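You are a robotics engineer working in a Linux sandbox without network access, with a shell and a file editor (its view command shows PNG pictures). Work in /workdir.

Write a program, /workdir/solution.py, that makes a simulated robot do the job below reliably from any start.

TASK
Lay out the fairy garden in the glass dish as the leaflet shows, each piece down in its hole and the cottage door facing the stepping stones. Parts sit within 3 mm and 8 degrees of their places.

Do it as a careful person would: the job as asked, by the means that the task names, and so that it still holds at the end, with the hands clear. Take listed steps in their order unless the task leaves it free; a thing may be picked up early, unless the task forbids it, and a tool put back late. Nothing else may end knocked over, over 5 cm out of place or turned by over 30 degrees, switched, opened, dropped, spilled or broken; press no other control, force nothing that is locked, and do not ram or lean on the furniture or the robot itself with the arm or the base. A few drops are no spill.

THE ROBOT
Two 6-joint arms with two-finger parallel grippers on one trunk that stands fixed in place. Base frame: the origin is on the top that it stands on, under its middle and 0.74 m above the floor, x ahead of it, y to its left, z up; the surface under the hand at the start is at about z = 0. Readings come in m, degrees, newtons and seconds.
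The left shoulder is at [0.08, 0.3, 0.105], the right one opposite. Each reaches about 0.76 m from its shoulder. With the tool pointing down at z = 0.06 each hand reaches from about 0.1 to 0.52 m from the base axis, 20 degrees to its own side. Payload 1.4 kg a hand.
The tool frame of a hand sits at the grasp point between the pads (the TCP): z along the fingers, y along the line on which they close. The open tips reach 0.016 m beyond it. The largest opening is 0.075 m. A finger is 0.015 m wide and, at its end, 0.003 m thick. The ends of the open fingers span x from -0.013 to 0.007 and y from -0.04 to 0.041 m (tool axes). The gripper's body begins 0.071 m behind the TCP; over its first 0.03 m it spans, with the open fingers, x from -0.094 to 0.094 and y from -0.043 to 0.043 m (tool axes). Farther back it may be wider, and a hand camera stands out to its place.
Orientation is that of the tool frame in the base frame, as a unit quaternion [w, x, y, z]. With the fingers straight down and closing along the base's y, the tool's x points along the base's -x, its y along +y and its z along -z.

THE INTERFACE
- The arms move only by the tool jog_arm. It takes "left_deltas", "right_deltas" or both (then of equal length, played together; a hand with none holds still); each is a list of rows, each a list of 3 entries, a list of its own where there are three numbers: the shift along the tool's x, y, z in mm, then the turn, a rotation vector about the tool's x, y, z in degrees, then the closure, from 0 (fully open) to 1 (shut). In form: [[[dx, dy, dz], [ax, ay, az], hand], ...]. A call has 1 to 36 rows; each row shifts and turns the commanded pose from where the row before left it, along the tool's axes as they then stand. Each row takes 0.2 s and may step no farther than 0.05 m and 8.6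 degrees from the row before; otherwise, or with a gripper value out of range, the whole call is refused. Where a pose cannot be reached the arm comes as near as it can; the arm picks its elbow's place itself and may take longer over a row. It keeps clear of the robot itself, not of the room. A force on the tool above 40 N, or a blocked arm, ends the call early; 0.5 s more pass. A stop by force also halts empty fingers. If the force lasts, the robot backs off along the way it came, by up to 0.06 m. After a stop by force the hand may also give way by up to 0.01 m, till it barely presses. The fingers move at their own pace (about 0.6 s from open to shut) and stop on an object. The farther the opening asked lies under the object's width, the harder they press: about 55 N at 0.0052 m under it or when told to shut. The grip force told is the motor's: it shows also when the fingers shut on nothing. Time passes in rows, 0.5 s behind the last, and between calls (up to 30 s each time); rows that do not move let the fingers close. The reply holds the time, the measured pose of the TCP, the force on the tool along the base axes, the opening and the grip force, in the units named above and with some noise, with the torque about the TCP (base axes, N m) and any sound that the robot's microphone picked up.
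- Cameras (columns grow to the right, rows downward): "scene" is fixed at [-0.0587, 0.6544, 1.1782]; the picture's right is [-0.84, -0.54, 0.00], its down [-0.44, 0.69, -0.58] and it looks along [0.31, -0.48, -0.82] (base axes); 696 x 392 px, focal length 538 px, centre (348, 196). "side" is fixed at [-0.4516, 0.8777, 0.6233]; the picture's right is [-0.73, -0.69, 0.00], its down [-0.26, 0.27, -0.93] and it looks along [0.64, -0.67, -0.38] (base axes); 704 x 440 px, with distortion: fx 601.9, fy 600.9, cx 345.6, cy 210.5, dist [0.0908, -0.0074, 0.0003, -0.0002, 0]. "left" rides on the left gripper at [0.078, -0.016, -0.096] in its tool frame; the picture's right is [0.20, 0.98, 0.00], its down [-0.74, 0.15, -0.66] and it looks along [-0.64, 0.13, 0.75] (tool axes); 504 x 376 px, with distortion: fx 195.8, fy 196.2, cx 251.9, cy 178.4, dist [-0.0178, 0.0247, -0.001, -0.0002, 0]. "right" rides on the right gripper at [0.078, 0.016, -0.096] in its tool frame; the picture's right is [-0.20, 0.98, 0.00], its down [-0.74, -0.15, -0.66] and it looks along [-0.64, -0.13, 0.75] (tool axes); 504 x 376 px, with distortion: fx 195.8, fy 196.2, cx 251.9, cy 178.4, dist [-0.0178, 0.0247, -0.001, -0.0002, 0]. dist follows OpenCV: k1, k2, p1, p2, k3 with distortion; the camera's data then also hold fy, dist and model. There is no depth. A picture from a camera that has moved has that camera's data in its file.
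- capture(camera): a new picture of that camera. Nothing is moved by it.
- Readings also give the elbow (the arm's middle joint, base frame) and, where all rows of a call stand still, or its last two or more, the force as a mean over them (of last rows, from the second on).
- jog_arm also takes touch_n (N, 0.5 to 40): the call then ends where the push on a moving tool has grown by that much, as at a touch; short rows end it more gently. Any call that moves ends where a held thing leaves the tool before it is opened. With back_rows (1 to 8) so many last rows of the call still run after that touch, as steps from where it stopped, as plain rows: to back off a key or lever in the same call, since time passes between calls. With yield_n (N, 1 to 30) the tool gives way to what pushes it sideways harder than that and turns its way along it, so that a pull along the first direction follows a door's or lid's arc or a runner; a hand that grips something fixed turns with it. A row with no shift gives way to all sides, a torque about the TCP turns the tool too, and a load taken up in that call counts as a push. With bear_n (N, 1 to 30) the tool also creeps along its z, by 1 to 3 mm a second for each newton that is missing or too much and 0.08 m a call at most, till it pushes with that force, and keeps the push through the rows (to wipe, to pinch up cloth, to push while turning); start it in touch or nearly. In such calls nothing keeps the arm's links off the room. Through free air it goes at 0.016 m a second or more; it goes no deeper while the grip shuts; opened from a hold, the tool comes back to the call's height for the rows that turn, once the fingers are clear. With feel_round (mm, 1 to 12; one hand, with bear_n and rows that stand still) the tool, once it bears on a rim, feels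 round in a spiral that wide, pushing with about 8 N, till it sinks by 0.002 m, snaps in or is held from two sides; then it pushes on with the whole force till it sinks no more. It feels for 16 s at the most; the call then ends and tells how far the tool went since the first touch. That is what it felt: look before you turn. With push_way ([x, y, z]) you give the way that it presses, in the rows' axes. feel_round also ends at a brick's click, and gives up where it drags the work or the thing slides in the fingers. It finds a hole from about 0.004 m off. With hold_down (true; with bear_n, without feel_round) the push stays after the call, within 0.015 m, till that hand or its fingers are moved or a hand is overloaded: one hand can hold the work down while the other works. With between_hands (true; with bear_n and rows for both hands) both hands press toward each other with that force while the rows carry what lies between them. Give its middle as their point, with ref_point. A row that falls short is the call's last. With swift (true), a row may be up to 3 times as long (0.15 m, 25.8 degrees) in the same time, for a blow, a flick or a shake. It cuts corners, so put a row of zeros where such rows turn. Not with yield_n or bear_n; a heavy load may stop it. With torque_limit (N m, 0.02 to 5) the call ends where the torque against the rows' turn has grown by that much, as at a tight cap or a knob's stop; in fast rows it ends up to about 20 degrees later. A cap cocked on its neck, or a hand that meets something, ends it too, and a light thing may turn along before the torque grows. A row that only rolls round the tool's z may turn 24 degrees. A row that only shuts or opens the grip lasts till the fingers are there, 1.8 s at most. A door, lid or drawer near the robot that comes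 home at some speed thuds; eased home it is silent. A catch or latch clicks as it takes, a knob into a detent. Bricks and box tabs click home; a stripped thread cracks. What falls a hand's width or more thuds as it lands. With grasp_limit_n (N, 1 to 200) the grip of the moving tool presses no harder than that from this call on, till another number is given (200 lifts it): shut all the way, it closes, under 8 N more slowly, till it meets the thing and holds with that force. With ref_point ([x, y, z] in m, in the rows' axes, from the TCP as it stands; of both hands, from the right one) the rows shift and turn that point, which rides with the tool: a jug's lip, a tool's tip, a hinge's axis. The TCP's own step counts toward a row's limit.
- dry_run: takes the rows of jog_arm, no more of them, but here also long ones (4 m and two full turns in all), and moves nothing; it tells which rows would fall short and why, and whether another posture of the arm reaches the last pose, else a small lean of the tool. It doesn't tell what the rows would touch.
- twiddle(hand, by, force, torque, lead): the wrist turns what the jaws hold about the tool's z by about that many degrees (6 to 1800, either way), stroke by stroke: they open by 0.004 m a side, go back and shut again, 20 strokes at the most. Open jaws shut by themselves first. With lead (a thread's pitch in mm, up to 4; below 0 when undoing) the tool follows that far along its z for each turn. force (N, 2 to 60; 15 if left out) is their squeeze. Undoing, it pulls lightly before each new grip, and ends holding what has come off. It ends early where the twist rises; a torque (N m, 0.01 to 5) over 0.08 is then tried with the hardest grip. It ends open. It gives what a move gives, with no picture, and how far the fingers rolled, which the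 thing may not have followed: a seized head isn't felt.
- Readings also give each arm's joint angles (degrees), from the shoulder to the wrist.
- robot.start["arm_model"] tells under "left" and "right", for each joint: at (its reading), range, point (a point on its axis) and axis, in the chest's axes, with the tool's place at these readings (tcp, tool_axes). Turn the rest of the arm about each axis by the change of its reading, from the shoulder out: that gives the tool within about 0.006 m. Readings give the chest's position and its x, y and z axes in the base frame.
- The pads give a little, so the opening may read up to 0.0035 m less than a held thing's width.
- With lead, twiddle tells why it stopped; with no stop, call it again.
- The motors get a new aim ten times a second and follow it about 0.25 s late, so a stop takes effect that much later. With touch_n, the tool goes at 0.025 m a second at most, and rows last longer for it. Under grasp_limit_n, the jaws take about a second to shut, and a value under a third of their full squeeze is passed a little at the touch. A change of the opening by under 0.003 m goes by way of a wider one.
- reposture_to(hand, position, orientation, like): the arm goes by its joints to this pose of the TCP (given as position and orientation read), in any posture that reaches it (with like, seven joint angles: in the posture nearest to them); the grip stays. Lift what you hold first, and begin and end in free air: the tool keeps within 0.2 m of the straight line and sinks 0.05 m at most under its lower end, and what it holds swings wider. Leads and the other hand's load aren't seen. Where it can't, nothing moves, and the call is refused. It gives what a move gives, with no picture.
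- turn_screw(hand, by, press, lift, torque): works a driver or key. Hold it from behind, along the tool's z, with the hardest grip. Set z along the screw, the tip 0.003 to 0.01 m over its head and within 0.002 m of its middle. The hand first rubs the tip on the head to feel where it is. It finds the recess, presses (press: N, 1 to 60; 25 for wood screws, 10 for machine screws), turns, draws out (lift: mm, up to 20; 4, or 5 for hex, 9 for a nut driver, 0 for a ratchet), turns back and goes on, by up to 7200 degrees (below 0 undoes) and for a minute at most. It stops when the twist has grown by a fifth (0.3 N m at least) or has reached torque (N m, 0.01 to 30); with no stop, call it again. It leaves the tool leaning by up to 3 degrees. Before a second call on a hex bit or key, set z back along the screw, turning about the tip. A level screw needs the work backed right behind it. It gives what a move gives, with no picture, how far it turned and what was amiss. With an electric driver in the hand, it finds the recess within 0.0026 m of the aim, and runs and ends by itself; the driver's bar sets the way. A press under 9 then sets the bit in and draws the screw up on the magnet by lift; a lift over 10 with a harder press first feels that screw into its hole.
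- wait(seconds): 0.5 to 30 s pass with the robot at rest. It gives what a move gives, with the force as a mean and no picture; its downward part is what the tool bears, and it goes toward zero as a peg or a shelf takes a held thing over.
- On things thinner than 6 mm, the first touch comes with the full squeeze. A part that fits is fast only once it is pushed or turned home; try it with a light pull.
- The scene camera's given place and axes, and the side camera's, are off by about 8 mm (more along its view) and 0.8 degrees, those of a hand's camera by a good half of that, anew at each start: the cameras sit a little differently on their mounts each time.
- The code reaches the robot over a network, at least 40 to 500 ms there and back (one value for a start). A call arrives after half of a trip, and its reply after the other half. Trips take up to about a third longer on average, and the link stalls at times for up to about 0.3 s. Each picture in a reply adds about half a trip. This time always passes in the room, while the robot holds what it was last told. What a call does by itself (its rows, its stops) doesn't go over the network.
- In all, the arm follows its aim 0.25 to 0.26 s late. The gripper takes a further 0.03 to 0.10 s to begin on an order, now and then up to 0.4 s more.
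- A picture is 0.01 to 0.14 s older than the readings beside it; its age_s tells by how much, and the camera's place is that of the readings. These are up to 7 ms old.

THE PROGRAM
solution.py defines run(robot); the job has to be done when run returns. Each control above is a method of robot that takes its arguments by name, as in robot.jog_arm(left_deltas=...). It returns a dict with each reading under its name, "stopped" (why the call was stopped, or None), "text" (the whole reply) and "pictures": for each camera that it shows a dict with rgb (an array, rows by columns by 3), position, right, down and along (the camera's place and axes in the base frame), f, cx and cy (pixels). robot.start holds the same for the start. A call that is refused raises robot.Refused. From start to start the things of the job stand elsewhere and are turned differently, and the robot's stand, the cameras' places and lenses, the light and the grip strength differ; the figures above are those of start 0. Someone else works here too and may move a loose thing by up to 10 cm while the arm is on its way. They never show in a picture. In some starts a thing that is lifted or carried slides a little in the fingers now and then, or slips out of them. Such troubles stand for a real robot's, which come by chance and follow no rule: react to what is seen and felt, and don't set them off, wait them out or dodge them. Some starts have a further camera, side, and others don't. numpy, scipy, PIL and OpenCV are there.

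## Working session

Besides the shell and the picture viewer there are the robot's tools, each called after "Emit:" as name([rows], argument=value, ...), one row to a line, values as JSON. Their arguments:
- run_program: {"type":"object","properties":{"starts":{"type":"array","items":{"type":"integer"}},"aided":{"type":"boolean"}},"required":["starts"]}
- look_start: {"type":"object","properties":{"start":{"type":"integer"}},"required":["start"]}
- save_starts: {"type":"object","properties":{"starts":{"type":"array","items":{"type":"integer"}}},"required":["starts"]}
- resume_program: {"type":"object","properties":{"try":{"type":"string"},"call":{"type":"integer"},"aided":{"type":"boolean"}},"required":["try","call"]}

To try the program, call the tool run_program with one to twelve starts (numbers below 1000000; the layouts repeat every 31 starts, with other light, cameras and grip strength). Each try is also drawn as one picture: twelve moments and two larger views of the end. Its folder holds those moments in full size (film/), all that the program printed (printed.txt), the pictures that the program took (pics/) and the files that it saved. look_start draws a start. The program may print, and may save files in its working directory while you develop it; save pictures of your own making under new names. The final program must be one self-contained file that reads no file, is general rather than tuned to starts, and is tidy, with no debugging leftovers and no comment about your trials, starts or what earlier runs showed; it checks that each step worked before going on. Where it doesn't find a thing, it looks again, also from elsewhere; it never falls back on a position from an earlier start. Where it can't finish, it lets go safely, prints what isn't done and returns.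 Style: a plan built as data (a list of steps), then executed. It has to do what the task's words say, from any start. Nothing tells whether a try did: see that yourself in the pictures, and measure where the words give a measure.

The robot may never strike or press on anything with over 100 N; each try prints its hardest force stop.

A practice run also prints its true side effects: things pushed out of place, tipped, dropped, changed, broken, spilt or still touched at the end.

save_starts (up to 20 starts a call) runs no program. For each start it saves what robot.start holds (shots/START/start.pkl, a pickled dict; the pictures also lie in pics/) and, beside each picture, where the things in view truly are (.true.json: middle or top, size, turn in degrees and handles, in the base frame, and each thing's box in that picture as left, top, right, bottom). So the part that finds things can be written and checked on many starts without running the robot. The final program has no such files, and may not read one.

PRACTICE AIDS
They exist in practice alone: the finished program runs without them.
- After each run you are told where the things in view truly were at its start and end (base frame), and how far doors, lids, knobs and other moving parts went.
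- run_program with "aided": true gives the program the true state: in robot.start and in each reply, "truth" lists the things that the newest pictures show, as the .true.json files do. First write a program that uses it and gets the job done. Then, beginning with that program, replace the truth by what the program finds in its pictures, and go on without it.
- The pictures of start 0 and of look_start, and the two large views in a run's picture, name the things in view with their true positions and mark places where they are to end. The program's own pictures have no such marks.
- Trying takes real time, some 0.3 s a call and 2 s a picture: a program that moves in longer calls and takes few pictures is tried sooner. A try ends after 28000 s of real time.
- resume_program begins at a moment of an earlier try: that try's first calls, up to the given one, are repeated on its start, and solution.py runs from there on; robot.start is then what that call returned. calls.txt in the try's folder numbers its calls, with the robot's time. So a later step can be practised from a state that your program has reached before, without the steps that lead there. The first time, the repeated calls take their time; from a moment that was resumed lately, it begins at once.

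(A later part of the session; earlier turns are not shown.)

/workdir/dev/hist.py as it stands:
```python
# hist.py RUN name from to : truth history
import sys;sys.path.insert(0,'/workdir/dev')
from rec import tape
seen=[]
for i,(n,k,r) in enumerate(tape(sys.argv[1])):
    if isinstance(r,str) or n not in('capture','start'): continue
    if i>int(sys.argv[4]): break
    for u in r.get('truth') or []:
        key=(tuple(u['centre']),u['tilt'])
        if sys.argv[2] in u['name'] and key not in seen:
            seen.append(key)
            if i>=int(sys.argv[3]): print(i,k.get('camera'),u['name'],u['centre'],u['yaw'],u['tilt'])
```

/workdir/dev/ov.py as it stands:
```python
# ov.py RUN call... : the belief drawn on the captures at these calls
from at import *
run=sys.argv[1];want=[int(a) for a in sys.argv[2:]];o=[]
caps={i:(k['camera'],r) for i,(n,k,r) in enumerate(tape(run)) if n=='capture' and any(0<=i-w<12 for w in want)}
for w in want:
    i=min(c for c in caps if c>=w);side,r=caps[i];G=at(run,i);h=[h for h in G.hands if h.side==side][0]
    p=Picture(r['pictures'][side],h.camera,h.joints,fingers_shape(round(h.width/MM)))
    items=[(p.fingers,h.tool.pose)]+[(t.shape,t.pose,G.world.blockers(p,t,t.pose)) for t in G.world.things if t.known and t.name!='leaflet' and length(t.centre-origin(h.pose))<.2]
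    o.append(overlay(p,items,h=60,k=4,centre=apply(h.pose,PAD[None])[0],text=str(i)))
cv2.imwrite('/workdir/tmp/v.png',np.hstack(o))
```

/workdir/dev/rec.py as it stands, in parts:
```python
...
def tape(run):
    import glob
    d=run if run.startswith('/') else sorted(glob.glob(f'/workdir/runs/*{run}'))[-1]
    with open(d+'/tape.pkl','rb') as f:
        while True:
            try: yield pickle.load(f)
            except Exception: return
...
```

```bash
cd /workdir/dev; head -3 jj.py; python jj.py 036_start107 102 109 2>&1 | cut -c1-220 | tail -12;  python jj.py 036_start110 91 102 2>&1 | cut -c1-220 | tail -14; python jj.py 036_start94 74 80 2>&1 | cut -c1-220 | tail -8
```

```text
# jj.py RUN from to : aim and joints after each drive
import sys,types,io,contextlib;sys.path.insert(0,'/workdir/dev')
from rec import *
103 l swoop aim [ 23.3  52.6  50.4  71.1  -2.7 -38.0] lag [-0.1 -0.6  1.1 -1.1 -0.5 -0.6] [498.3 461.6  26.1] [0.9 1.2 0.8]
104 l swoop aim [ 23.2  52.3  50.6  70.9  -2.6 -38.0] lag [-0.2 -0.3  0.5 -0.5 -0.7 -0.4] [499.7 461.8  28.1] [-3.7 -2.0 -0.6]
105 l rise aim [ 23.3  52.2  51.4  70.1  -2.6 -38.0] lag [-0.1 -0.3  0.6 -0.7 -0.7 -0.4] [499.4 460.6  25.0] [2.7 1.1 0.6]
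106 l rise aim [ 23.3  52.2  51.8  69.7  -2.6 -38.0] lag [-0.1 -0.2  0.3 -0.5 -0.7 -0.4] [498.9 460.5  22.3] [ 1.9  1.6 -0.2]
107 l relax aim [ 23.3  52.2  51.8  69.9  -2.2 -37.9] lag [ 0.0 -0.3  0.0 -0.4 -0.4 -0.3] [497.5 459.2  20.8] [4.3 1.3 0.3]
108 l jaws aim [ 23.3  52.2  51.8  69.9  -2.2 -37.9] lag [ 0.0 -0.3 -0.0 -0.4 -0.4 -0.3] [497.5 459.2  20.4] [3.3 1.6 0.8]
109 l rise aim [ 23.2  53.2  42.3  78.5  -2.2 -37.9] lag [ 0.0  1.1 -1.0  1.2 -0.3 -0.2] [501.5 460.9  60.6] [-5.5 -1.7 -2.0]
91 l swoop aim [-29.4  26.4  93.0  72.1  23.8 -62.2] lag [-0.3  0.7  0.4 -0.6 -0.3 -0.4] [288.3  63.5  78.6] [-2.1  1.8  1.2]
93 l swoop aim [-29.6  26.9  92.9  72.1  24.0 -62.1] lag [-0.3  1.0  0.1 -0.4 -0.1 -0.5] [288.0  63.6  76.3] [-0.1  0.4  1.3]
94 l swoop aim [-29.6  27.1  92.7  72.2  24.2 -62.1] lag [-0.4  0.5  0.5 -0.8 -0.2 -0.4] [288.3  63.2  75.7] [-3.2  2.0  0.0]
95 l rise aim [-29.6  27.8  94.1  70.2  24.2 -62.1] lag [-0.3  0.8  1.3 -1.6 -0.2 -0.3] [289.0  61.9  70.8] [1.2 0.2 4.4]
96 l rise aim [-29.6  28.1  94.7  69.2  24.2 -62.2] lag [-0.3  1.1  2.0 -2.4 -0.2 -0.4] [289.4  61.5  70.3] [2.8 1.0 6.4]
97 l rise aim [-29.6  27.0  92.5  72.4  24.1 -62.1] lag [-0.3  0.1 -0.1  0.2 -0.3 -0.3] [288.0  62.5  72.0] [-2.8  1.8 -1.9]
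98 l swoop aim [-29.5  26.9  92.9  72.0  24.2 -62.0] lag [-0.3 -0.0  0.2 -0.2 -0.4 -0.5] [288.0  62.8  72.5] [ 1.7 -1.5  1.3]
100 l swoop aim [-29.6  26.6  93.0  72.0  23.9 -62.1] lag [-0.4  0.2  0.2 -0.3 -0.3 -0.4] [288.4  63.5  74.0] [ 3.3 -0.7  0.5]
101 l rise aim [-29.6  27.2  94.5  70.0  23.9 -62.1] lag [-0.3  0.9  0.9 -1.2 -0.3 -0.3] [288.6  63.1  70.4] [4.1 0.2 5.6]
102 l rise aim [-29.6  27.4  94.9  69.2  23.9 -62.1] lag [-0.4  1.1  1.4 -1.8 -0.4 -0.3] [288.8  62.8  70.1] [4.5 0.2 7.7]
74 l swoop aim [  62.4   54.7   49.9   76.5    8.3 -102.8] lag [-0.3  0.1 -0.5 -0.3 -0.6 -0.4] [341.3 713.8  26.9] [ 0.3 -1.5  0.7]
75 l swoop aim [  62.3   54.7   49.5   76.6    8.3 -102.7] lag [-0.3  0.1 -0.0 -0.4 -0.6 -0.7] [342.9 715.5  31.0] [-0.9  0.7  1.4]
76 l rise aim [  62.3   54.7   50.7   75.3    8.3 -102.7] lag [-0.3  0.2 -0.4 -0.2 -0.6 -0.7] [342.8 714.9  25.3] [ 0.4 -0.7  1.2]
77 l rise aim [  62.3   54.7   51.0   75.0    8.3 -102.7] lag [-0.3  0.1  0.0 -0.4 -0.6 -0.7] [343.0 715.2  24.5] [1.4 2.4 0.6]
78 l relax aim [  62.3   54.7   51.0   75.1    8.6 -102.4] lag [-0.3  0.3 -0.9  0.3 -0.3 -0.3] [342.9 714.0  22.0] [-2.4 -3.8  0.1]
79 l jaws aim [  62.3   54.7   51.0   75.1    8.6 -102.4] lag [-0.3  0.2 -0.5  0.1 -0.3 -0.3] [343.0 714.4  22.4] [0.6 0.7 0.2]
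80 l rise aim [  62.3   55.4   42.1   83.4    8.6 -102.4] lag [-0.2  0.4 -1.7  1.3 -0.3 -0.3] [344.1 714.7  53.1] [-1.6 -2.2 -2.0]
```

```bash
cd /workdir/dev; ./lg 036_start106 170 900 'DRY|watch|landed|verify' 200 | grep -A70 "ROUTE chimney" | head -75; awk '$2=="DRY"' ../runs/036_start106/out.txt | sed -E 's/^[0-9]+ DRY [0-9]+ //; s/[0-9.]+/N/g' | cut -c1-150 | sort | uniq -c | sort -rn | head -5
```

```text
720 ROUTE chimney left cost 34.8 tilt 40 width 14 None [-123.3 -21.8 151.8 21.7 -28.4 -40.6]
Setback: the left hand finds no free way.
784 ROUTE chimney left cost 12.8 tilt 15 width 14 roof peg [-124.8 -17.3 147.5 46.7 -14.9 107.3]
788 sight chimney 0.85 [0 0 0 -0.1 0.3 0] | err [4.7 -0.8 -0.1] tilt 0/0 foot 0
789 regained [0.2 0.2 0 -0.1 0 0.1]
791 hover 0 [0.2 -1.8 0.6] [0 0.1 0.1]
792 sight chimney 0.88 [0 0 0 -0.2 0.2 0] | err [4.6 -0.6 -0.1] tilt 0/0 foot 0
793 regained [0.1 0.1 0 -0.2 0 0.1]
796 regained [-0.2 0.1 0 0 -0.1 -0.1]
798 hover 1 [-0.3 -0.7 1.3] [0 0 0.1]
800 down 0 [0 0.1 0.1 0.7 -0.2 0.2] | err [4.6 -0.6 -0.1] tilt 0/0 foot 0
802 width 00
Setback: the left hand did not close on the chimney.
Looking for the chimney.
804 regained [0 0 0 0 0 -0.0]
805 tight way 2.00 0
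809 regained [0.3 0.2 -0.1 -0.1 0.2 0.2]
826 find chimney [(0.52, 2.71, 112, -180, 6, 92)]
826 searched chimney True | err [4.7 -1.3 -1.6] tilt 92/90 foot -0.003
830 ROUTE chimney left cost 26.6 tilt 27 width 14 roof peg [-79.8 33.5 85.8 39.9 14.2 28.9]
833 sight chimney 0.76 [-0.3 0.4 -2.0 -0.9 0.4 0.5] | err [4.1 -1.0 -1.2] tilt 92/90 foot -0.003
835 hover 0 [0.2 1.6 -1.9] [0.3 0 0.3]
836 sight chimney 0.81 [1.4 -0.6 0.1 -0.1 0.1 0] | err [4.0 -0.9 -0.9] tilt 91/90 foot -0.003
836 gone red toadstool 02 | err [-45.3 33.6 12.7] tilt 0/77 foot -0.012
837 regained [-0.1 0.1 -0.1 0 -0.1 -0.1]
839 hover 0 [-0.9 0.3 0.6] [0.3 0.2 0]
841 down 0 [0.4 0.2 0.1 -0.5 0.8 -0.6] | err [4.0 -0.9 -0.9] tilt 91/90 foot -0.003
843 held 11.90 [0 0.3 0 0.9 0 0.4] | err [3.7 -0.2 -0.9] tilt 91/90 foot -0.002
845 regained [0 -0.1 0.1 -0.1 0 0.1]
849 regained [0 0.1 -0.1 0 0.1 0.1]
850 hover 0 [0.2 0.9 -1.1] [0 -0.4 0.1]
852 hover 0 [0.4 -0.1 0.5] [0 0 0.1]
Looking for the red toadstool.
886 find red toadstool [(0.63, 2.82, 227, -139, 5, 76), (0.63, 2.79, 227, -139, 5, 75)]
886 searched red toadstool True | err [4.5 0.1 0.9] tilt 77/77 foot -0.012
886 ROUTE yellow toadstool right cost 7.0 tilt 25 width 24 right toadstool [4.5 19.4 101.0 49.0 23.5 64.0]
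889 sight yellow toadstool 0.56 [0 0 0 -0.1 0.2 -0.0] | err [5.4 -1.0 -0.3] tilt 0/0 foot 0
890 hover 0 [-1.0 0.9 -4.0] [-0.1 0.7 0.2]
891 sight yellow toadstool 0.52 [0 0 0 0 -0.2 -0.0] | err [5.4 -1.2 -0.3] tilt 0/0 foot 0
893 hover 1 [-0.7 -0.2 -0.2] [0 0.1 -0.2]
895 down 0 [0.1 -0.3 -0.1 0.2 0.1 -0.3] | err [5.6 -1.1 -0.3] tilt 0/0 foot 0
897 held 22.40 [0 -0.1 0 0.4 0 0.4] | err [5.1 -1.3 -0.3] tilt 0/0 foot 0
    246 left hand would fall short: row N, N, N, N, N, N, N, N, N, N, N, N, N, N, N, N, N, N, N, N, N, N, N, N, N, N, N (row N: the arm would 
     68 left hand would fall short: row N, N, N, N, N, N, N, N, N, N, N, N, N, N, N, N, N, N, N, N, N, N, N, N, N, N (row N: the arm would me
     24 right hand would fall short: row N, N, N, N, N, N, N, N (row N: the arm would meet the robot's body; short by N m and N degrees; another posture of
     14 left hand would fall short: row N, N, N, N, N, N, N, N, N, N, N, N, N, N, N, N (row N: the arm would meet the other arm; short by N m and N de
     12 right hand would fall short: row N, N (row N: the arm would meet the robot's body; short by N m and N degrees; another posture of the arm reaches the 
```

```bash
cd /workdir/dev; python hist.py 036_start106 chimney 0 845 | cut -c1-200 | tail; python hist.py 036_start106 "red toad" 0 845 | cut -c1-200| tail -5; python jj.py 036_start106 786 835 | cut -c1-170; python ov.py 036_start106 788 792
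```

```text
0 None chimney pot [-0.013, 0.07, 0.01] -28.0 0
808 left chimney pot [0.111, -0.169, 0.007] -24.0 90
0 None red toadstool [0.152, -0.112, 0.023] 88.0 0
0 None red toadstool [0.394, -0.013, 0.023] 60.0 0
808 left red toadstool [0.202, -0.147, 0.01] 96.0 77
787 l travel aim [-124.6  -23.0  135.5   64.4  -14.9  107.5] lag [ 0.0  0.6  0.9 -1.0  0.5  0.3] [ 5.8 87.3 93.9] [-1.4  1.5  2.0]
791 l swoop aim [-125.1  -19.5  144.9   51.9  -15.5  106.9] lag [ 0.2  0.6  0.5 -0.8 -0.5  0.0] [ 4.6 90.1 41.8] [0.1 0.5 2.4]
795 l swoop aim [-125.3  -17.9  147.0   48.2  -15.5  106.7] lag [-0.4  0.5  0.6 -1.0 -0.5 -0.1] [ 6.3 89.0 29.7] [-0.2 -0.1  0.6]
798 l swoop aim [-125.3  -17.9  147.0   48.1  -15.4  106.8] lag [-0.2  0.6  0.2 -0.5 -0.5 -0.3] [ 4.9 89.3 28.1] [ 1.1  1.7 -0.1]
799 l rise aim [-125.3  -17.2  147.7   46.7  -15.4  106.8] lag [-0.1  0.5  0.3 -0.5 -0.5 -0.2] [ 4.4 89.2 23.5] [0.7 0.2 2.3]
800 l rise aim [-125.4  -17.0  148.0   46.2  -15.4  106.8] lag [-0.0  0.3  0.5 -0.6 -0.4 -0.0] [ 3.9 88.8 22.2] [1.9 0.0 0.7]
801 l relax aim [-125.4  -17.0  147.8   46.5  -15.3  106.8] lag [-0.0  0.3  0.3 -0.3 -0.3 -0.0] [ 3.9 88.8 22.2] [-0.1  0.1  1.0]
802 l jaws aim [-125.4  -17.0  147.8   46.5  -15.3  106.8] lag [-0.1  0.1  0.3 -0.4 -0.3 -0.2] [ 4.1 89.0 21.8] [-0.3 -0.9  0.7]
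803 l jaws aim [-125.4  -17.0  147.8   46.5  -15.3  106.8] lag [-0.1  0.1  0.3 -0.3 -0.3 -0.2] [ 4.1 89.0 21.7] [ 0.5 -0.3  1.4]
807 l travel aim [-105.3  -29.7  124.5   76.7   -9.6 -108.8] lag [ 0.7 -0.4 -0.6  0.6  0.5 -0.0] [-16.9 113.8 132.3] [ 0.5  0.1 -0.3]
811 l travel aim [-81.8 -33.1 129.4  64.0  11.5 -22.7] lag [-0.0 -0.4  0.4 -0.6  0.3  0.1] [ 29.3 121.5 128.6] [-0.3  0.3  1.2]
814 l travel aim [ 25.0 -13.8  89.3  84.5   0.0   0.0] lag [-0.0 -0.2 -0.1  0.6 -0.5  0.3] [263.9 398.1 245.8] [-1.5 -1.9 -3.2]
816 r travel aim [ 73.4   9.3 102.2  55.4 -30.5  16.8] lag [ 0.2  0.8  0.0 -0.3 -0.7  0.2] [ 66.7  25.4 117.0] [0.3 0.0 0.6]
819 r travel aim [-25.0 -13.8  89.3  84.5  -0.0  -0.0] lag [-0.5 -0.6 -0.4  0.7  0.5 -0.6] [ 266.8 -390.0  239.5] [ 1.1  1.4 -1.8]
821 l travel aim [-99.0 -32.5 126.7  67.2  13.7  79.2] lag [-0.1 -0.5  0.4 -0.6  0.5  0.7] [ 24.7  95.2 137.9] [ 1.2 -1.4  1.4]
824 l travel aim [ 25.0 -13.8  89.3  84.5   0.0   0.0] lag [ 0.4  0.2 -0.6  0.5 -0.4 -0.3] [262.4 395.9 244.8] [-2.5 -1.1 -4.0]
832 l travel aim [-79.7  31.0  74.7  53.5  14.2  29.0] lag [-0.3  0.6  0.8 -0.7  0.4  0.3] [ 122.5 -161.7   92.0] [-0.6  0.0  2.1]
835 l swoop aim [-79.8  32.9  83.3  43.6  15.0  30.6] lag [-0.2  0.6  0.8 -0.8 -0.6 -0.4] [ 119.1 -162.8   41.3] [ 0.6 -1.4  1.9]
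```

View /workdir/tmp/v.png

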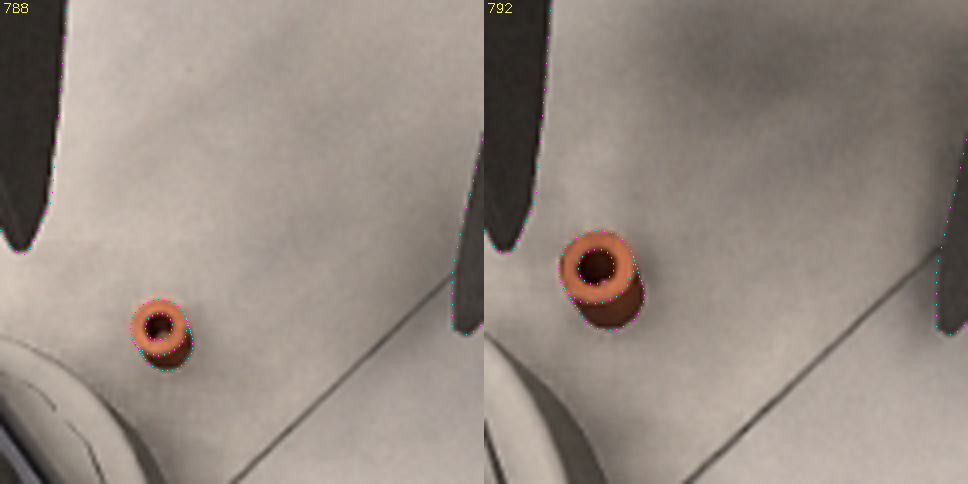

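```bash
cd /workdir/dev; for r in ../runs/*start{13,44,75}; do echo $r; grep -A14 "ROUTE chimney" $r/out.txt 2>/dev/null | grep -E "ROUTE|held|width|Setback" | cut -c1-170; done; cat > _t.py <<'EOF'
from at import *
np.set_printoptions(precision=1,suppress=True,linewidth=200,floatmode='fixed')
for run,a,b in (('036_start106',721,790),('033_start44',380,470)):
  print(run)
  for i,(n,k,r) in enumerate(tape(run)):
    if a<=i<=b and (n!='dry_run' or 'fall short' not in r['text'] or i%8==0):
        import re
        print(i,n,[*k.values()][0][-1][2] if 'deltas' in [*k][0] else '',len([*k.values()][0]),re.sub(r'(\d+), (\d+, )+',r'\1..',r['text'][:230]) if n=='dry_run' else '')
EOF
python _t.py | cut -c1-190 | head -40
```

```text
../runs/021_start13
504 ROUTE chimney right cost 70.7 tilt 1 width 14 None [-54.0  39.2  77.6  62.9   0.3 -53.3]
Setback: the chimney stands otherwise than it seemed.
507 ROUTE chimney right cost 67.5 tilt 3 width 14 None [-65.6  34.7  85.5  63.3   0.6  98.4]
Setback: the right hand does not get down to the chimney.
515 ROUTE chimney right cost 77.4 tilt 15 width 14 None [-71.5  35.7  87.5  60.3 -13.7  88.5]
Setback: the right hand does not get down to the chimney.
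523 ROUTE chimney right cost 78.8 tilt 25 width 14 None [-63.6  33.8  85.5  61.1 -23.4 -85.5]
Setback: the right hand does not get down to the chimney.
535 ROUTE chimney right cost 79.3 tilt 15 width 14 None [-59.1  34.5  84.0  66.0  15.4 106.4]
Setback: the chimney stands otherwise than it seemed.
Setback: no hand can take the chimney where it lies.
Setback: the chimney is nowhere to be seen.
692 ROUTE chimney right cost 38.4 tilt 30 width 14 roof peg [-66.0  29.3  93.7  49.9 -27.4 -71.8]
Setback: the chimney stands otherwise than it seemed.
Setback: no hand can take the chimney where it lies.
695 ROUTE yellow toadstool right cost 4.4 tilt 15 width 24 right toadstool [-0.5 20.6 99.0 45.6  1.6  5.1]
708    held 22.60 [-0.0 -0.2  0.0 -0.1  0.0 -1.3] | err [ 0.1 -0.9 -0.2] tilt 0/0 foot 0.0
1035 ROUTE chimney right cost 23.2 tilt 40 width 14 roof peg [-51.4  42.8  76.3  29.7  28.1  37.1]
Setback: the chimney is not where it was.
Setback: no hand can take the chimney where it lies.
Setback: the chimney is nowhere to be seen.
../runs/023_start13
../runs/027_start13
../runs/029_start13
259 ROUTE chimney left cost 8.7 tilt 10 width 14 roof peg [-122.6   -8.6  138.6   49.6  -10.4  100.5]
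Setback: the left hand finds no free way.
263 ROUTE chimney left cost 15.5 tilt 15 width 14 roof peg [-125.0  -13.6  144.5   45.2  -14.6  110.5]
Setback: the left hand finds no free way.
263 ROUTE chimney left cost 17.3 tilt 40 width 14 roof peg [-111.1  -31.5  157.5   17.2  -12.4  -16.5]
Setback: the left hand finds no free way.
263 ROUTE chimney left cost 21.6 tilt 20 width 14 roof peg [-129.8   -1.4  136.0   49.9  -20.6   80.6]
Setback: the left hand finds no free way.
263 ROUTE chimney left cost 22.2 tilt 35 width 14 roof peg [-137.2  -20.2  159.9   27.6  -33.2  113.7]
278    held 12.70 [-0.0 -0.3 -0.0  0.9  0.0 -1.0] | err [ 2.7  3.3 -0.1] tilt 0/1 foot 0.0
Setback: the left hand finds no free way.
Setback: the left hand finds no free way.
295 ROUTE chimney left cost 2.1 tilt 10 width 14 roof peg [ 44.1  -2.5 130.9  44.8  -0.1   7.2]
305    held 12.00 [-0.0  0.1 -0.0 -0.6  0.0 -0.2] | err [ 6.9  3.2 -0.1] tilt 0/0 foot 0.0
326 ROUTE yellow toadstool right cost 4.4 tilt 15 width 24 right toadstool [-0.2 20.3 99.1 45.6  1.7  3.2]
../runs/033_start44
386 ROUTE chimney left cost 20.3 tilt 40 width 14 roof peg [-121.5  -22.7  151.8   20.9  -26.4  -37.3]
Setback: the left hand finds no free way.
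406 ROUTE chimney left cost 12.9 tilt 10 width 14 roof peg [-122.6  -12.4  141.9   48.4  -10.0  110.9]
420    held 11.80 [-0.0 -0.3 -0.0  0.4  0.0 -0.8] | err [ 2.5 -6.2 -0.1] tilt 0/0 foot 0.0
../runs/*start75
036_start106
721 dry_run 0.0 20 every row is in reach
722 jog_arm 0.0 21 
723 jog_arm 0.10266666666666668 31 
728 dry_run 0.5866666666666667 35 left hand would fall short: row 30..35 (row 30: the arm would meet the robot's body; short by 0.018 m and 0.0 degrees; another posture of the arm reaches th
736 dry_run 0.5866666666666667 35 left hand would fall short: row 20..35 (row 20: the arm would meet the robot's body; short by 0.005 m and 4.0 degrees; no clear posture reaches the last pos
744 dry_run 0.5866666666666667 35 left hand would fall short: row 21..35 (row 21: the arm would meet the robot's body; short by 0.008 m and 6.0 degrees; no clear posture reaches the last pos
752 dry_run 0.5866666666666667 35 left hand would fall short: row 30..35 (row 30: the arm would meet the robot's body; short by 0.023 m and 0.0 degrees; no clear posture reaches the last pos
753 dry_run 0.0 35 every row is in reach
754 dry_run 0.5866666666666667 35 every row is in reach
757 dry_run 0.0 35 every row is in reach
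760 dry_run 0.0 35 every row is in reach
768 dry_run 0.0 34 right hand would fall short: row 20..30 (row 20: the arm would meet the other arm; short by 0.01 m and 1.0 degrees; another posture of the arm reaches the last pose)
776 dry_run 0.5866666666666667 32 right hand would fall short: row 20..28 (row 20: the arm would meet the other arm; short by 0.015 m and 2.0 degrees; no clear posture reaches the last pose 
784 dry_run 0.0 33 right hand would fall short: row 20..29 (row 20: the arm would meet the other arm; short by 0.024 m and 2.0 degrees; another posture of the arm reaches the last pose)
785 dry_run 0.0 35 every row is in reach
786 jog_arm 0.0 36 
787 jog_arm 0.0 5 
788 capture  4 
789 reposture_to  4 
790 dry_run 0.0 5 every row is in reach
033_start44
384 dry_run 0.0 20 right hand would fall short: row 9..16 (row 9: the arm would meet the robot's body; short by 0.01 m and 1.0 degrees; another posture of the arm reaches the last pose)
387 dry_run 0.0 20 every row is in reach
388 jog_arm 0.0 21 
389 jog_arm 0.20666666666666667 30 
392 dry_run 0.5866666666666667 29 left hand would fall short: row 24, 25 (row 24: the arm would meet the robot's body; short by 0.02 m and 0.0 degrees; another posture of the arm reaches the
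394 dry_run 0.5866666666666667 21 every row is in reach
396 dry_run 0.5866666666666667 21 every row is in reach
400 dry_run 0.5866666666666667 30 every row is in reach
401 dry_run 0.5866666666666667 30 every row is in reach
407 dry_run 0.20533333333333326 26 every row is in reach
408 jog_arm 0.5866666666666667 29 
409 capture  4 
410 reposture_to  4 
411 dry_run 0.5813333333333334 5 every row is in reach
412 jog_arm 0.5866666666666667 5 
413 capture  4 
414 reposture_to  4 
415 dry_run 0.5813333333333334 5 every row is in reach
```

```bash
cd /workdir; ls; wc -l src/*; cat src/p8*.py
```

```text
dev
pics
runs
shots
solution.py
src
start0
tmp
   163 src/p1_geometry.py
   168 src/p2_shapes.py
   110 src/p2b_kit.py
   238 src/p3_vision.py
   129 src/p4_belief.py
   415 src/p5_world.py
   418 src/p6_hand.py
   155 src/p7_routes.py
   402 src/p8_gardener.py
    36 src/p9_plan.py
  2234 total
# --------------------------------------------------------------------------------- skills

# Stances (swing, radius, height, tilt, roll) high above everything, from which a hand sees its side.
SURVEY = ((0, 0.2, 0.165, 2, 0), (-5, 0.25, 0.17, 5, 70), (35, 0.22, 0.165, 3, 100), (60, 0.2, 0.165, 2, 15),
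          (75, 0.32, 0.21, 17, -15), (40, 0.3, 0.2, 12, 70), (30, 0.33, 0.21, 17, 10), (0, 0.33, 0.2, 15, -10),
          (-35, 0.33, 0.21, 17, 10), (-65, 0.2, 0.165, 2, 15), (-90, 0.18, 0.16, 3, 80), (-82, 0.19, 0.16, 3, -60),
          (-70, 0.3, 0.2, 12, -10), (-40, 0.3, 0.2, 12, -70), (0, 0.24, 0.17, 5, -100))
PARKED = (25, 0.22, 0.24, 20, 0)
# Points of the dish that the last check looks at, and from which side.
INSPECTION = ((-60, -20, 215), (-50, 10, 150), (0, -10, 270), (60, -20, 325), (50, 10, 30))
# Where a piece is offered to its hole, one try after the other, in units of the hole's play.
OFFERS = np.vstack([np.zeros((3, 3)), ring(1.1, 0, count=3), -ring(1.1, 0, count=3), ring(2.1, 0, count=9)])


def persist(action, *arguments, tries=3):
    """Run an action until it ends without a setback; returns whether it did."""
    for _ in range(tries):
        try:
            action(*arguments)
            return True
        except Setback as setback:
            print(f"Setback: {setback}.")
    return False


class Gardener:
    """Carries out the steps of a plan with both hands."""

    def __init__(self, robot, plan):
        self.robot, self.plan = robot, plan
        self.world = World([step.piece for step in plan])
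        self.hands = [Hand(robot, self.world, side) for side in SHOULDER]
        self.cameras = {name: Frame(self.world.belief, None, camera_pose(data), spread(0.5, 0.5, 7, 7))
                        for name, data in robot.start["pictures"].items() if name not in SHOULDER}
        self.surveys = 0
        self.route = None  # that of the piece taken last
        self.tight = False  # whether the piece at hand can only be had from close to other things
        self.retry = False  # whether a failed delivery may be tried again with the same grasp

    def terrain(self, *without):
        return Terrain(self.world, without, self.tight)

    def park(self, busy=None):
        for hand in self.hands:
            parked = hand.stance(*PARKED)
            if hand is not busy and abs(hand.aim - parked).max() > DEG:
                hand.travel(parked, self.terrain())

    # --- looking

    def overview(self):
        return [Picture(self.robot.capture(camera=name)["pictures"][name], camera) for name, camera in self.cameras.items()]

    def survey(self):
        """Look over the whole table, from other stances each time."""
        for hand in self.hands:
            hand.drive(hand.aloft(hand.joints, 0.17), hand.stance(*PARKED))
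        pictures = self.overview()
        variation = np.array([8, 0, 0, 0, 20]) * np.sin(2 * self.surveys)
        self.surveys += 1
        for hand in self.hands:
            for stance in SURVEY:
                hand.drive(*[hand.stance(*(stance + variation))] * 2)
                pictures.append(hand.look())
                hand.see_fingers(pictures[-1])
            hand.drive(hand.stance(*PARKED))
        self.world.take_stock(pictures, FOUND)
        self.world.map_clutter(pictures)

    def views(self, point, bearings, distance, hands):
        """Pictures of a point from about these sides, by whichever hand gets there best; none where no hand does."""
        for bearing in bearings:
            terrain = self.terrain()
            (cost, joints), hand = min(((hand.vantage(point, bearing, distance, terrain), hand) for hand in hands),
                                       key=lambda option: option[0][0])
            if np.isfinite(cost):
                self.park(hand)
                if persist(hand.travel, joints, terrain, tries=1):
                    yield hand.look()

    def search(self, thing):
        """Look for a thing round its last place, and then everywhere."""
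        print(f"Looking for the {thing.name}.")
        if thing.parent is self.world.holder:
            thing.parent.known = False
        if thing.ever_seen:
            bearings = (np.array([180, 90, 270, 0]) + 35 * len(thing.false_leads[1:])) * DEG
            pictures = list(self.views(thing.centre, bearings, 0.24, self.hands))
            self.park()
            self.world.take_stock(pictures + self.overview(), SURE)
        if not thing.known and self.surveys < 8:
            self.survey()
        thing.vain_searches = 0 if thing.known else thing.vain_searches + 1
        log("  searched", thing.name, thing.known, versus(thing))  # DEV

    # --- taking

    @staticmethod
    def above(hand, pose, line, distances=(0.065, 0.05, 0.04, 0.03)):
        """Joints back from a pose along a line, at the first of the distances that is within easy reach."""
        options = hand.tool.joints_for(raised(pose, np.array(distances), unit(line)))
        return options[np.argmax(np.minimum(joint_room(options), 3 * DEG) + 0.1 * np.minimum(options[:, 2], 36 * DEG)
                                 + 5 * np.minimum(hand.clearance(options, hand.width), 12 * MM))]

    def sight(self, hand, piece):
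        """Look at the piece that the hand is about to take, and at its neighbours.

        If a search has already confirmed it after a miss, the fingers will tell whether it is there.
        """
        picture, before = hand.look(), piece.pose
        score = self.world.observe(picture, piece)
        log("  sight", piece.name, score, change(before, piece.pose) / spread(1, 1, 1, 1), versus(piece))  # DEV
        if (score or 0) < FOUND and not piece.misses_at(piece.pose):
            piece.call_in_question()
            raise Setback(f"the {piece.name} is not where it was")
        self.world.review(picture, piece.centre, [piece])
        if not near(before, piece.pose, 9 * MM, 12 * DEG):
            raise Setback(f"the {piece.name} stands otherwise than it seemed")

    def fetch(self, piece, route):
        hand, line, hold = route.hand, route.grasp.approach, inverse(piece.pose) @ route.grasp.pose
        self.park(hand)
        hand.travel(self.above(hand, route.grasp.pose, line), self.terrain(), route.grasp.opening)
        hand.approach = line
        hand.tool.age()
        self.sight(hand, piece)
        hand.hover(raised(piece.pose @ hold, 20 * MM, line), PAD, 3 * MM)
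        self.sight(hand, piece)
        level = (piece.pose @ hold)[Z, 3]
        for _ in range(3):
            hand.hover(raised(piece.pose @ hold, 7 * MM, unit(line)), PAD, 1.2 * MM)
            hand.sink(level, 8 * MM)
            log("   down", _, change(hand.pose, piece.pose @ hold) / spread(1, 1, 1, 1), versus(piece))  # DEV
            if hand.pose[Z, 3] > level - 1.1 * MM:
                break
        if hand.pose[Z, 3] > level + 4 * MM:
            raise hand.balk(hand.pose, f"does not get down to the {piece.name}")
        hand.relax()
        hand.jaws(0)
        if not max(route.width - 6 * MM, 1.5 * MM) < hand.width < route.width + 4 * MM:
            log("   width", hand.width / MM)  # DEV
            hand.jaws(open_for(route.width))
            piece.call_in_question()
            raise hand.balk(hand.pose, f"did not close on the {piece.name}")
        piece.put(between_pads(inverse(hand.pose) @ piece.pose, hold), piece.freedom * 0, hand.tool)
        piece.loosen(np.array([1 * DEG, 2 * DEG, 0.7 * DEG * bool(piece.kind.yaws), 1 * MM, 0.6 * MM, 0.8 * MM]))
        hand.load, hand.grip = piece, hand.width
        self.world.table_end = max(self.world.table_end, piece.centre[Y])
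        self.route, self.retry = route._replace(grasp=route.grasp._replace(pose=hand.pose)), True
        log("   held", hand.width / MM, change(inverse(hold), piece.local) / spread(1, 1, 1, 1), versus(piece))  # DEV
        hand.rise(34 * MM)

    # --- placing

    def watch(self, hand, piece, goal, still):
        """Look at a held piece and at what it is to go into. Unless it is taken to be `still`, it may have slid."""
        picture = hand.look()
        before = piece.local  # DEV
        piece.loosen(0.1 * piece.freedom)
        held = self.world.observe(picture, piece, still)
        base = self.world.observe(picture, goal.base) if goal.base else None
        self.world.review(picture, piece.centre, [piece, goal.base])
        log("  watch", np.array([held, base], float) * 100, change(before, piece.local) / spread(1, 1, 1, 1), versus(piece, goal.base))  # DEV
        if base is not None and base < MISSING:
            goal.base.known = False
            raise Setback(f"the {goal.base.name} is not where it was")

    def bring(self, hand, piece, goal):
        """Carry a held piece over its goal; returns the goal, turned the way that suits the hand."""
        for _ in range(3):
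            terrain = self.terrain()
            poses, costs = releases(hand, piece.kind, inverse(piece.local)[None], hand.width, goal, terrain)
            if not np.isfinite(costs.min()):
                raise Setback(f"the {piece.name} can't be set down the way it is held")
            planned = poses[costs.argmin(), 0]
            goal = goal._replace(local=goal.local @ inverse(goal_pose(goal)) @ planned @ piece.local)
            hand.travel(self.above(hand, raised(planned, goal.depth), UP, (0.03, 0.022, 0.016, 0.012)), terrain)
            self.watch(hand, piece, goal, still=hand.grip < 6 * MM)  # a flat piece shows only its edge, which tells little
            if near(planned, goal_pose(goal) @ inverse(piece.local), 8 * MM, 5 * DEG):
                return goal
        raise Setback(f"the {piece.name} keeps shifting in the fingers")

    def insert(self, hand, piece, goal):
        """Offer a held piece to its hole until it sinks in, and push it home; returns the goal as it was met."""
        def target(height):
            return shift(offer - drift + (goal.depth + height) * UP) @ goal_pose(goal) @ inverse(piece.local)

        play = {"chimney": 1.1, "fence": 1.3}.get(piece.name, 2) * MM
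        drift = np.zeros(3)  # how the hand veers on its way down
        for count, offer in enumerate(OFFERS * play):
            if count in (0, 2, 9):
                goal = self.bring(hand, piece, goal)
            if count < 3 or count % 2:
                hand.hover(target(6 * MM), origin(piece.local), 3 * MM)
                self.watch(hand, piece, goal, still=True)
            hand.hover(target(4 * MM), origin(piece.local), 0.45 * play)
            rim = target(0)[Z, 3]
            reach = min(goal.depth, apply(target(-goal.depth), TIPS)[:, Z].min() - goal_pose(goal)[Z, 3])
            for _ in range(2):
                hand.sink(rim - goal.depth - 12 * MM, 8 * MM)
                sunk = rim - hand.pose[Z, 3]
                log("   landed", count, "%.1f of %.1f" % (sunk / MM, reach / MM), change(piece.pose, goal_pose(goal)) / spread(1, 1, 1, 1), hand.force, versus(piece, goal.base))  # DEV
                if goal.depth == 0 and sunk > 10 * MM:
                    hand.rise(40 * MM)
                    raise hand.balk(hand.pose, f"feels no table under the {piece.name}")
                if goal.depth == 0 or sunk > max(0.6 * reach, 2 * MM):
                    return goal
                if sunk < 2.5 * MM:
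                    break
            drift += 0.35 * (origin(piece.pose) - origin(goal_pose(goal)) - offer).clip(-3 * MM, 3 * MM) * (1, 1, 0)
            self.world.feel(piece, goal.base, -np.clip(sunk, -4 * MM, 3 * MM))
            hand.rise(14 * MM + max(sunk, 0))
        self.retry = False
        raise hand.balk(hand.pose, f"does not get the {piece.name} into its hole")

    def let_go(self, hand):
        hand.relax()
        terrain = self.terrain()
        openings = [min(hand.width + extra * MM, WIDE_OPEN) for extra in (24, 16, 10, 6)]
        rooms = [min(hand.room(hand.joints[None], terrain, opening, laden=False)[0], 3) for opening in openings]
        hand.load.put(hand.pose @ hand.load.local, spread(2, 3, 2, 2))
        hand.load = None
        hand.jaws(openings[np.argmax(rooms)])

    def verify(self, hand, piece):
        """Look at a piece that the hand has set down; at one in its seat, from two sides."""
        side = np.cross(origin(hand.camera.pose) - piece.centre, UP)
        side *= np.sign(side @ -self.world.dish.pose[:3, Y])
        bearings = [np.arctan2(side[Y], side[X])] if piece.seat else []
        scores = []
        for picture in itertools.chain([hand.look()], self.views(piece.centre, bearings, 0.17, [hand])):
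            self.world.observe(picture, self.world.dish)
            scores.append(self.world.observe(picture, piece))
            log("  verify", scores[-1], piece.home, change(piece.seat.local, piece.local) / spread(1, 1, 1, 1) if piece.seat else "", versus(piece, piece.parent))  # DEV
        piece.known = min((score for score in scores if score is not None), default=0) >= FOUND

    def deliver(self, hand, goal):
        piece = hand.load
        try:
            goal = self.insert(hand, piece, goal)
            self.let_go(hand)
        finally:
            # Whether let go or slipped out, a piece that left the hand over its goal is first sought there.
            if not hand.load and length((piece.centre - piece.centre_at(goal_pose(goal)))[:2]) < 0.015:
                known = piece.known
                doubt = spread(1, 1.2, 0.8, 0.8) if goal.name else IN_SLOT if goal.base else spread(0.05, 3, 1.5, 0.1)
                piece.put(goal.local, doubt, goal.base, goal if goal.name else None)
                piece.known = known
        hand.rise(45 * MM)
        self.verify(hand, piece)

    def stopovers(self, piece):
        """Places where a piece can stand and wait for a new grasp."""
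        if piece.name == "fence":
            return self.world.free_slots(piece)
        return free_places(piece, self.terrain(piece), np.eye(4))

    def put_aside(self, hand):
        """Stand a held piece on a free place, or else leave it where it was taken."""
        piece, terrain = hand.load, self.terrain()
        goals = self.stopovers(piece)
        costs = [releases(hand, piece.kind, inverse(piece.local)[None], hand.width, goal, terrain)[1].min()
                 + 10 * length(origin(goal_pose(goal)) - piece.centre) for goal in goals]
        if np.isfinite(costs).any():
            persist(self.deliver, hand, goals[np.argmin(costs)], tries=1)
        if hand.load:
            pose, line = self.route.grasp.pose, self.route.grasp.approach
            hand.travel(self.above(hand, pose, line), terrain)
            hand.approach = line
            hand.hover(raised(pose, 12 * MM, line), PAD, 2 * MM)
            hand.sink(pose[Z, 3], 6 * MM)
            self.let_go(hand)
            piece.known = False
            hand.rise(45 * MM)

    # --- steps

    def piece_for(self, step):
        """The piece that a step is about; of twins, the one on the same side as the step's hole."""
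        pieces = [piece for piece in self.world.pieces if piece.name == step.piece]
        seated = {piece.seat.name: piece for piece in pieces if piece.seat}
        if step.seat in seated:
            return seated[step.seat]
        loose = sorted((piece for piece in pieces if not piece.seat), key=lambda piece: piece.centre[Y])
        steps = sorted((other for other in self.plan if other.piece == step.piece and other.seat not in seated),
                       key=lambda other: goal_pose(self.world.seat(other.seat))[Y, 3])
        return loose[steps.index(step)]

    def steps(self):
        """The plan's steps. Of the fences, the one with the longer way goes first: it may stop over in the other's hole."""
        def way(step):
            return length(origin(goal_pose(self.world.seat(step.seat))) - self.world.holder.centre)

        fences = sorted((step for step in self.plan if step.piece == "fence"), key=way)
        return [fences.pop() if step.piece == "fence" else step for step in self.plan]

    def done(self, step):
        return self.piece_for(step).home

    def ready(self, goal):
        """Whether what a goal builds on is in its place, for all that is known."""
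        return goal.base is self.world.dish or goal.base.home or not goal.base.known

    def way_aside(self, piece, point, terrain):
        """The best route that takes a piece to a free place well away from a point."""
        places = [place for place in self.stopovers(piece) if length(origin(goal_pose(place)) - point) > 0.125]
        routes = direct_routes(self.hands, piece.kind, piece.pose, places, terrain)
        return min(routes, key=lambda route: route.cost, default=NO_ROUTE)

    def next_move(self, piece, goal):
        """What to move next, and how: the piece itself, or one of the fewest others that keep the hands from it."""
        def route_without(others):
            terrain = self.terrain(piece, *others)
            if self.ready(goal):
                return plan_route(self.hands, piece, goal, terrain, self.stopovers)
            return self.way_aside(piece, piece.centre, terrain)

        def distance(other):
            return min(length(other.centre - point) for point in (piece.centre, origin(goal_pose(goal))))

        in_the_way = self.world.riders(piece)
        if not in_the_way:
            self.tight = False
            route = route_without([])
            if route.cost > 20:
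                self.tight = True
                bolder = route_without([])
                self.tight = bolder.cost + 5 < route.cost
                route = bolder if self.tight else route
            if route.hand:
                return piece, route
            crowd = [other for other in self.world.others(piece) if other in self.world.pieces and distance(other) < 0.12]
            crowd.sort(key=lambda other: (other.home, distance(other)))
            in_the_way = crowd if crowd and route_without(crowd).hand else []
            for spared in in_the_way[::-1]:
                rest = [other for other in in_the_way if other is not spared]
                in_the_way = rest if rest and route_without(rest).hand else in_the_way
        for other in in_the_way:
            top = [other, *self.world.riders(other)][-1]
            route = self.way_aside(top, piece.centre, self.terrain(top))
            if route.hand:
                return top, route
        if piece.misses_at(piece.pose) < 3:
            piece.call_in_question()
        raise Setback(f"no hand can take the {piece.name} where it lies")

    def advance(self, piece, goal):
        """Take a piece one leg of the way to its goal."""
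        for thing in (self.world.dish, *self.world.pieces):
            needed = thing in (piece, goal.base, self.world.dish)
            if not thing.known and (thing.vain_searches < 6 if needed else self.surveys < 3):
                self.search(thing)
            if needed and not thing.known:
                raise Setback(f"the {thing.name} is nowhere to be seen")
        if self.route and self.route.hand.load:
            if self.retry:
                self.retry = False
                self.deliver(self.route.hand, self.route.goal)
            else:
                self.put_aside(self.route.hand)
        elif not piece.home:
            piece, route = self.next_move(piece, goal)
            log("ROUTE", piece.name, route.hand.side, "cost %.1f tilt %.0f width %.0f" % (route.cost, np.arccos(-route.grasp.pose[2, 2] * .99999) / DEG, route.width / MM), route.goal.name, route.hand.tool.joints_for(route.grasp.pose) / DEG)  # DEV
            self.fetch(piece, route)
            self.deliver(route.hand, route.goal)

    def place(self, step):
        """Carry out a step. While what it builds on is not ready, its piece is only taken off the dish."""
        piece, goal = self.piece_for(step), self.world.seat(step.seat)
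        for _ in range(12):
            if piece.home or not self.ready(goal) and self.world.support(piece.centre[None], piece)[0] < SOIL * MM:
                return
            if not persist(self.advance, piece, goal, tries=1) and not piece.known and piece.vain_searches > 2:
                return

    def inspect(self):
        """Look at the whole garden from several sides, and again at each piece that leaves a doubt."""
        def look_at(point, *bearings):
            facing = np.arctan2(dish.pose[Y, X], dish.pose[X, X])
            for picture in self.views(point, facing + np.array(bearings) * DEG, 0.19, self.hands):
                self.world.observe(picture, dish)
                for seated in scores:
                    score = self.world.observe(picture, seated) if length(seated.centre - point) < 0.1 else None
                    scores[seated] += [] if score is None else [score]

        dish = self.world.dish
        scores = {piece: [] for piece in self.world.pieces if piece.seat}
        for x, y, bearing in INSPECTION if scores else ():
            look_at(apply(dish.pose, np.array([[x, y, SOIL + 15]]) * MM)[0], bearing)
        for piece in scores:
            if not piece.home or max(scores[piece], default=0) < FOUND:
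                look_at(piece.centre, 240, 0, 120)
            if scores[piece]:
                piece.known = max(scores[piece]) >= FOUND
            log("  inspect", piece.name, piece.home, len(scores[piece]), change(piece.seat.local, piece.local) / spread(1, 1, 1, 1), versus(piece, piece.parent))  # DEV

    def withdraw(self):
        """Set down whatever is still held and take the hands clear."""
        for hand in self.hands:
            if hand.load:
                self.put_aside(hand)
        self.park()
```

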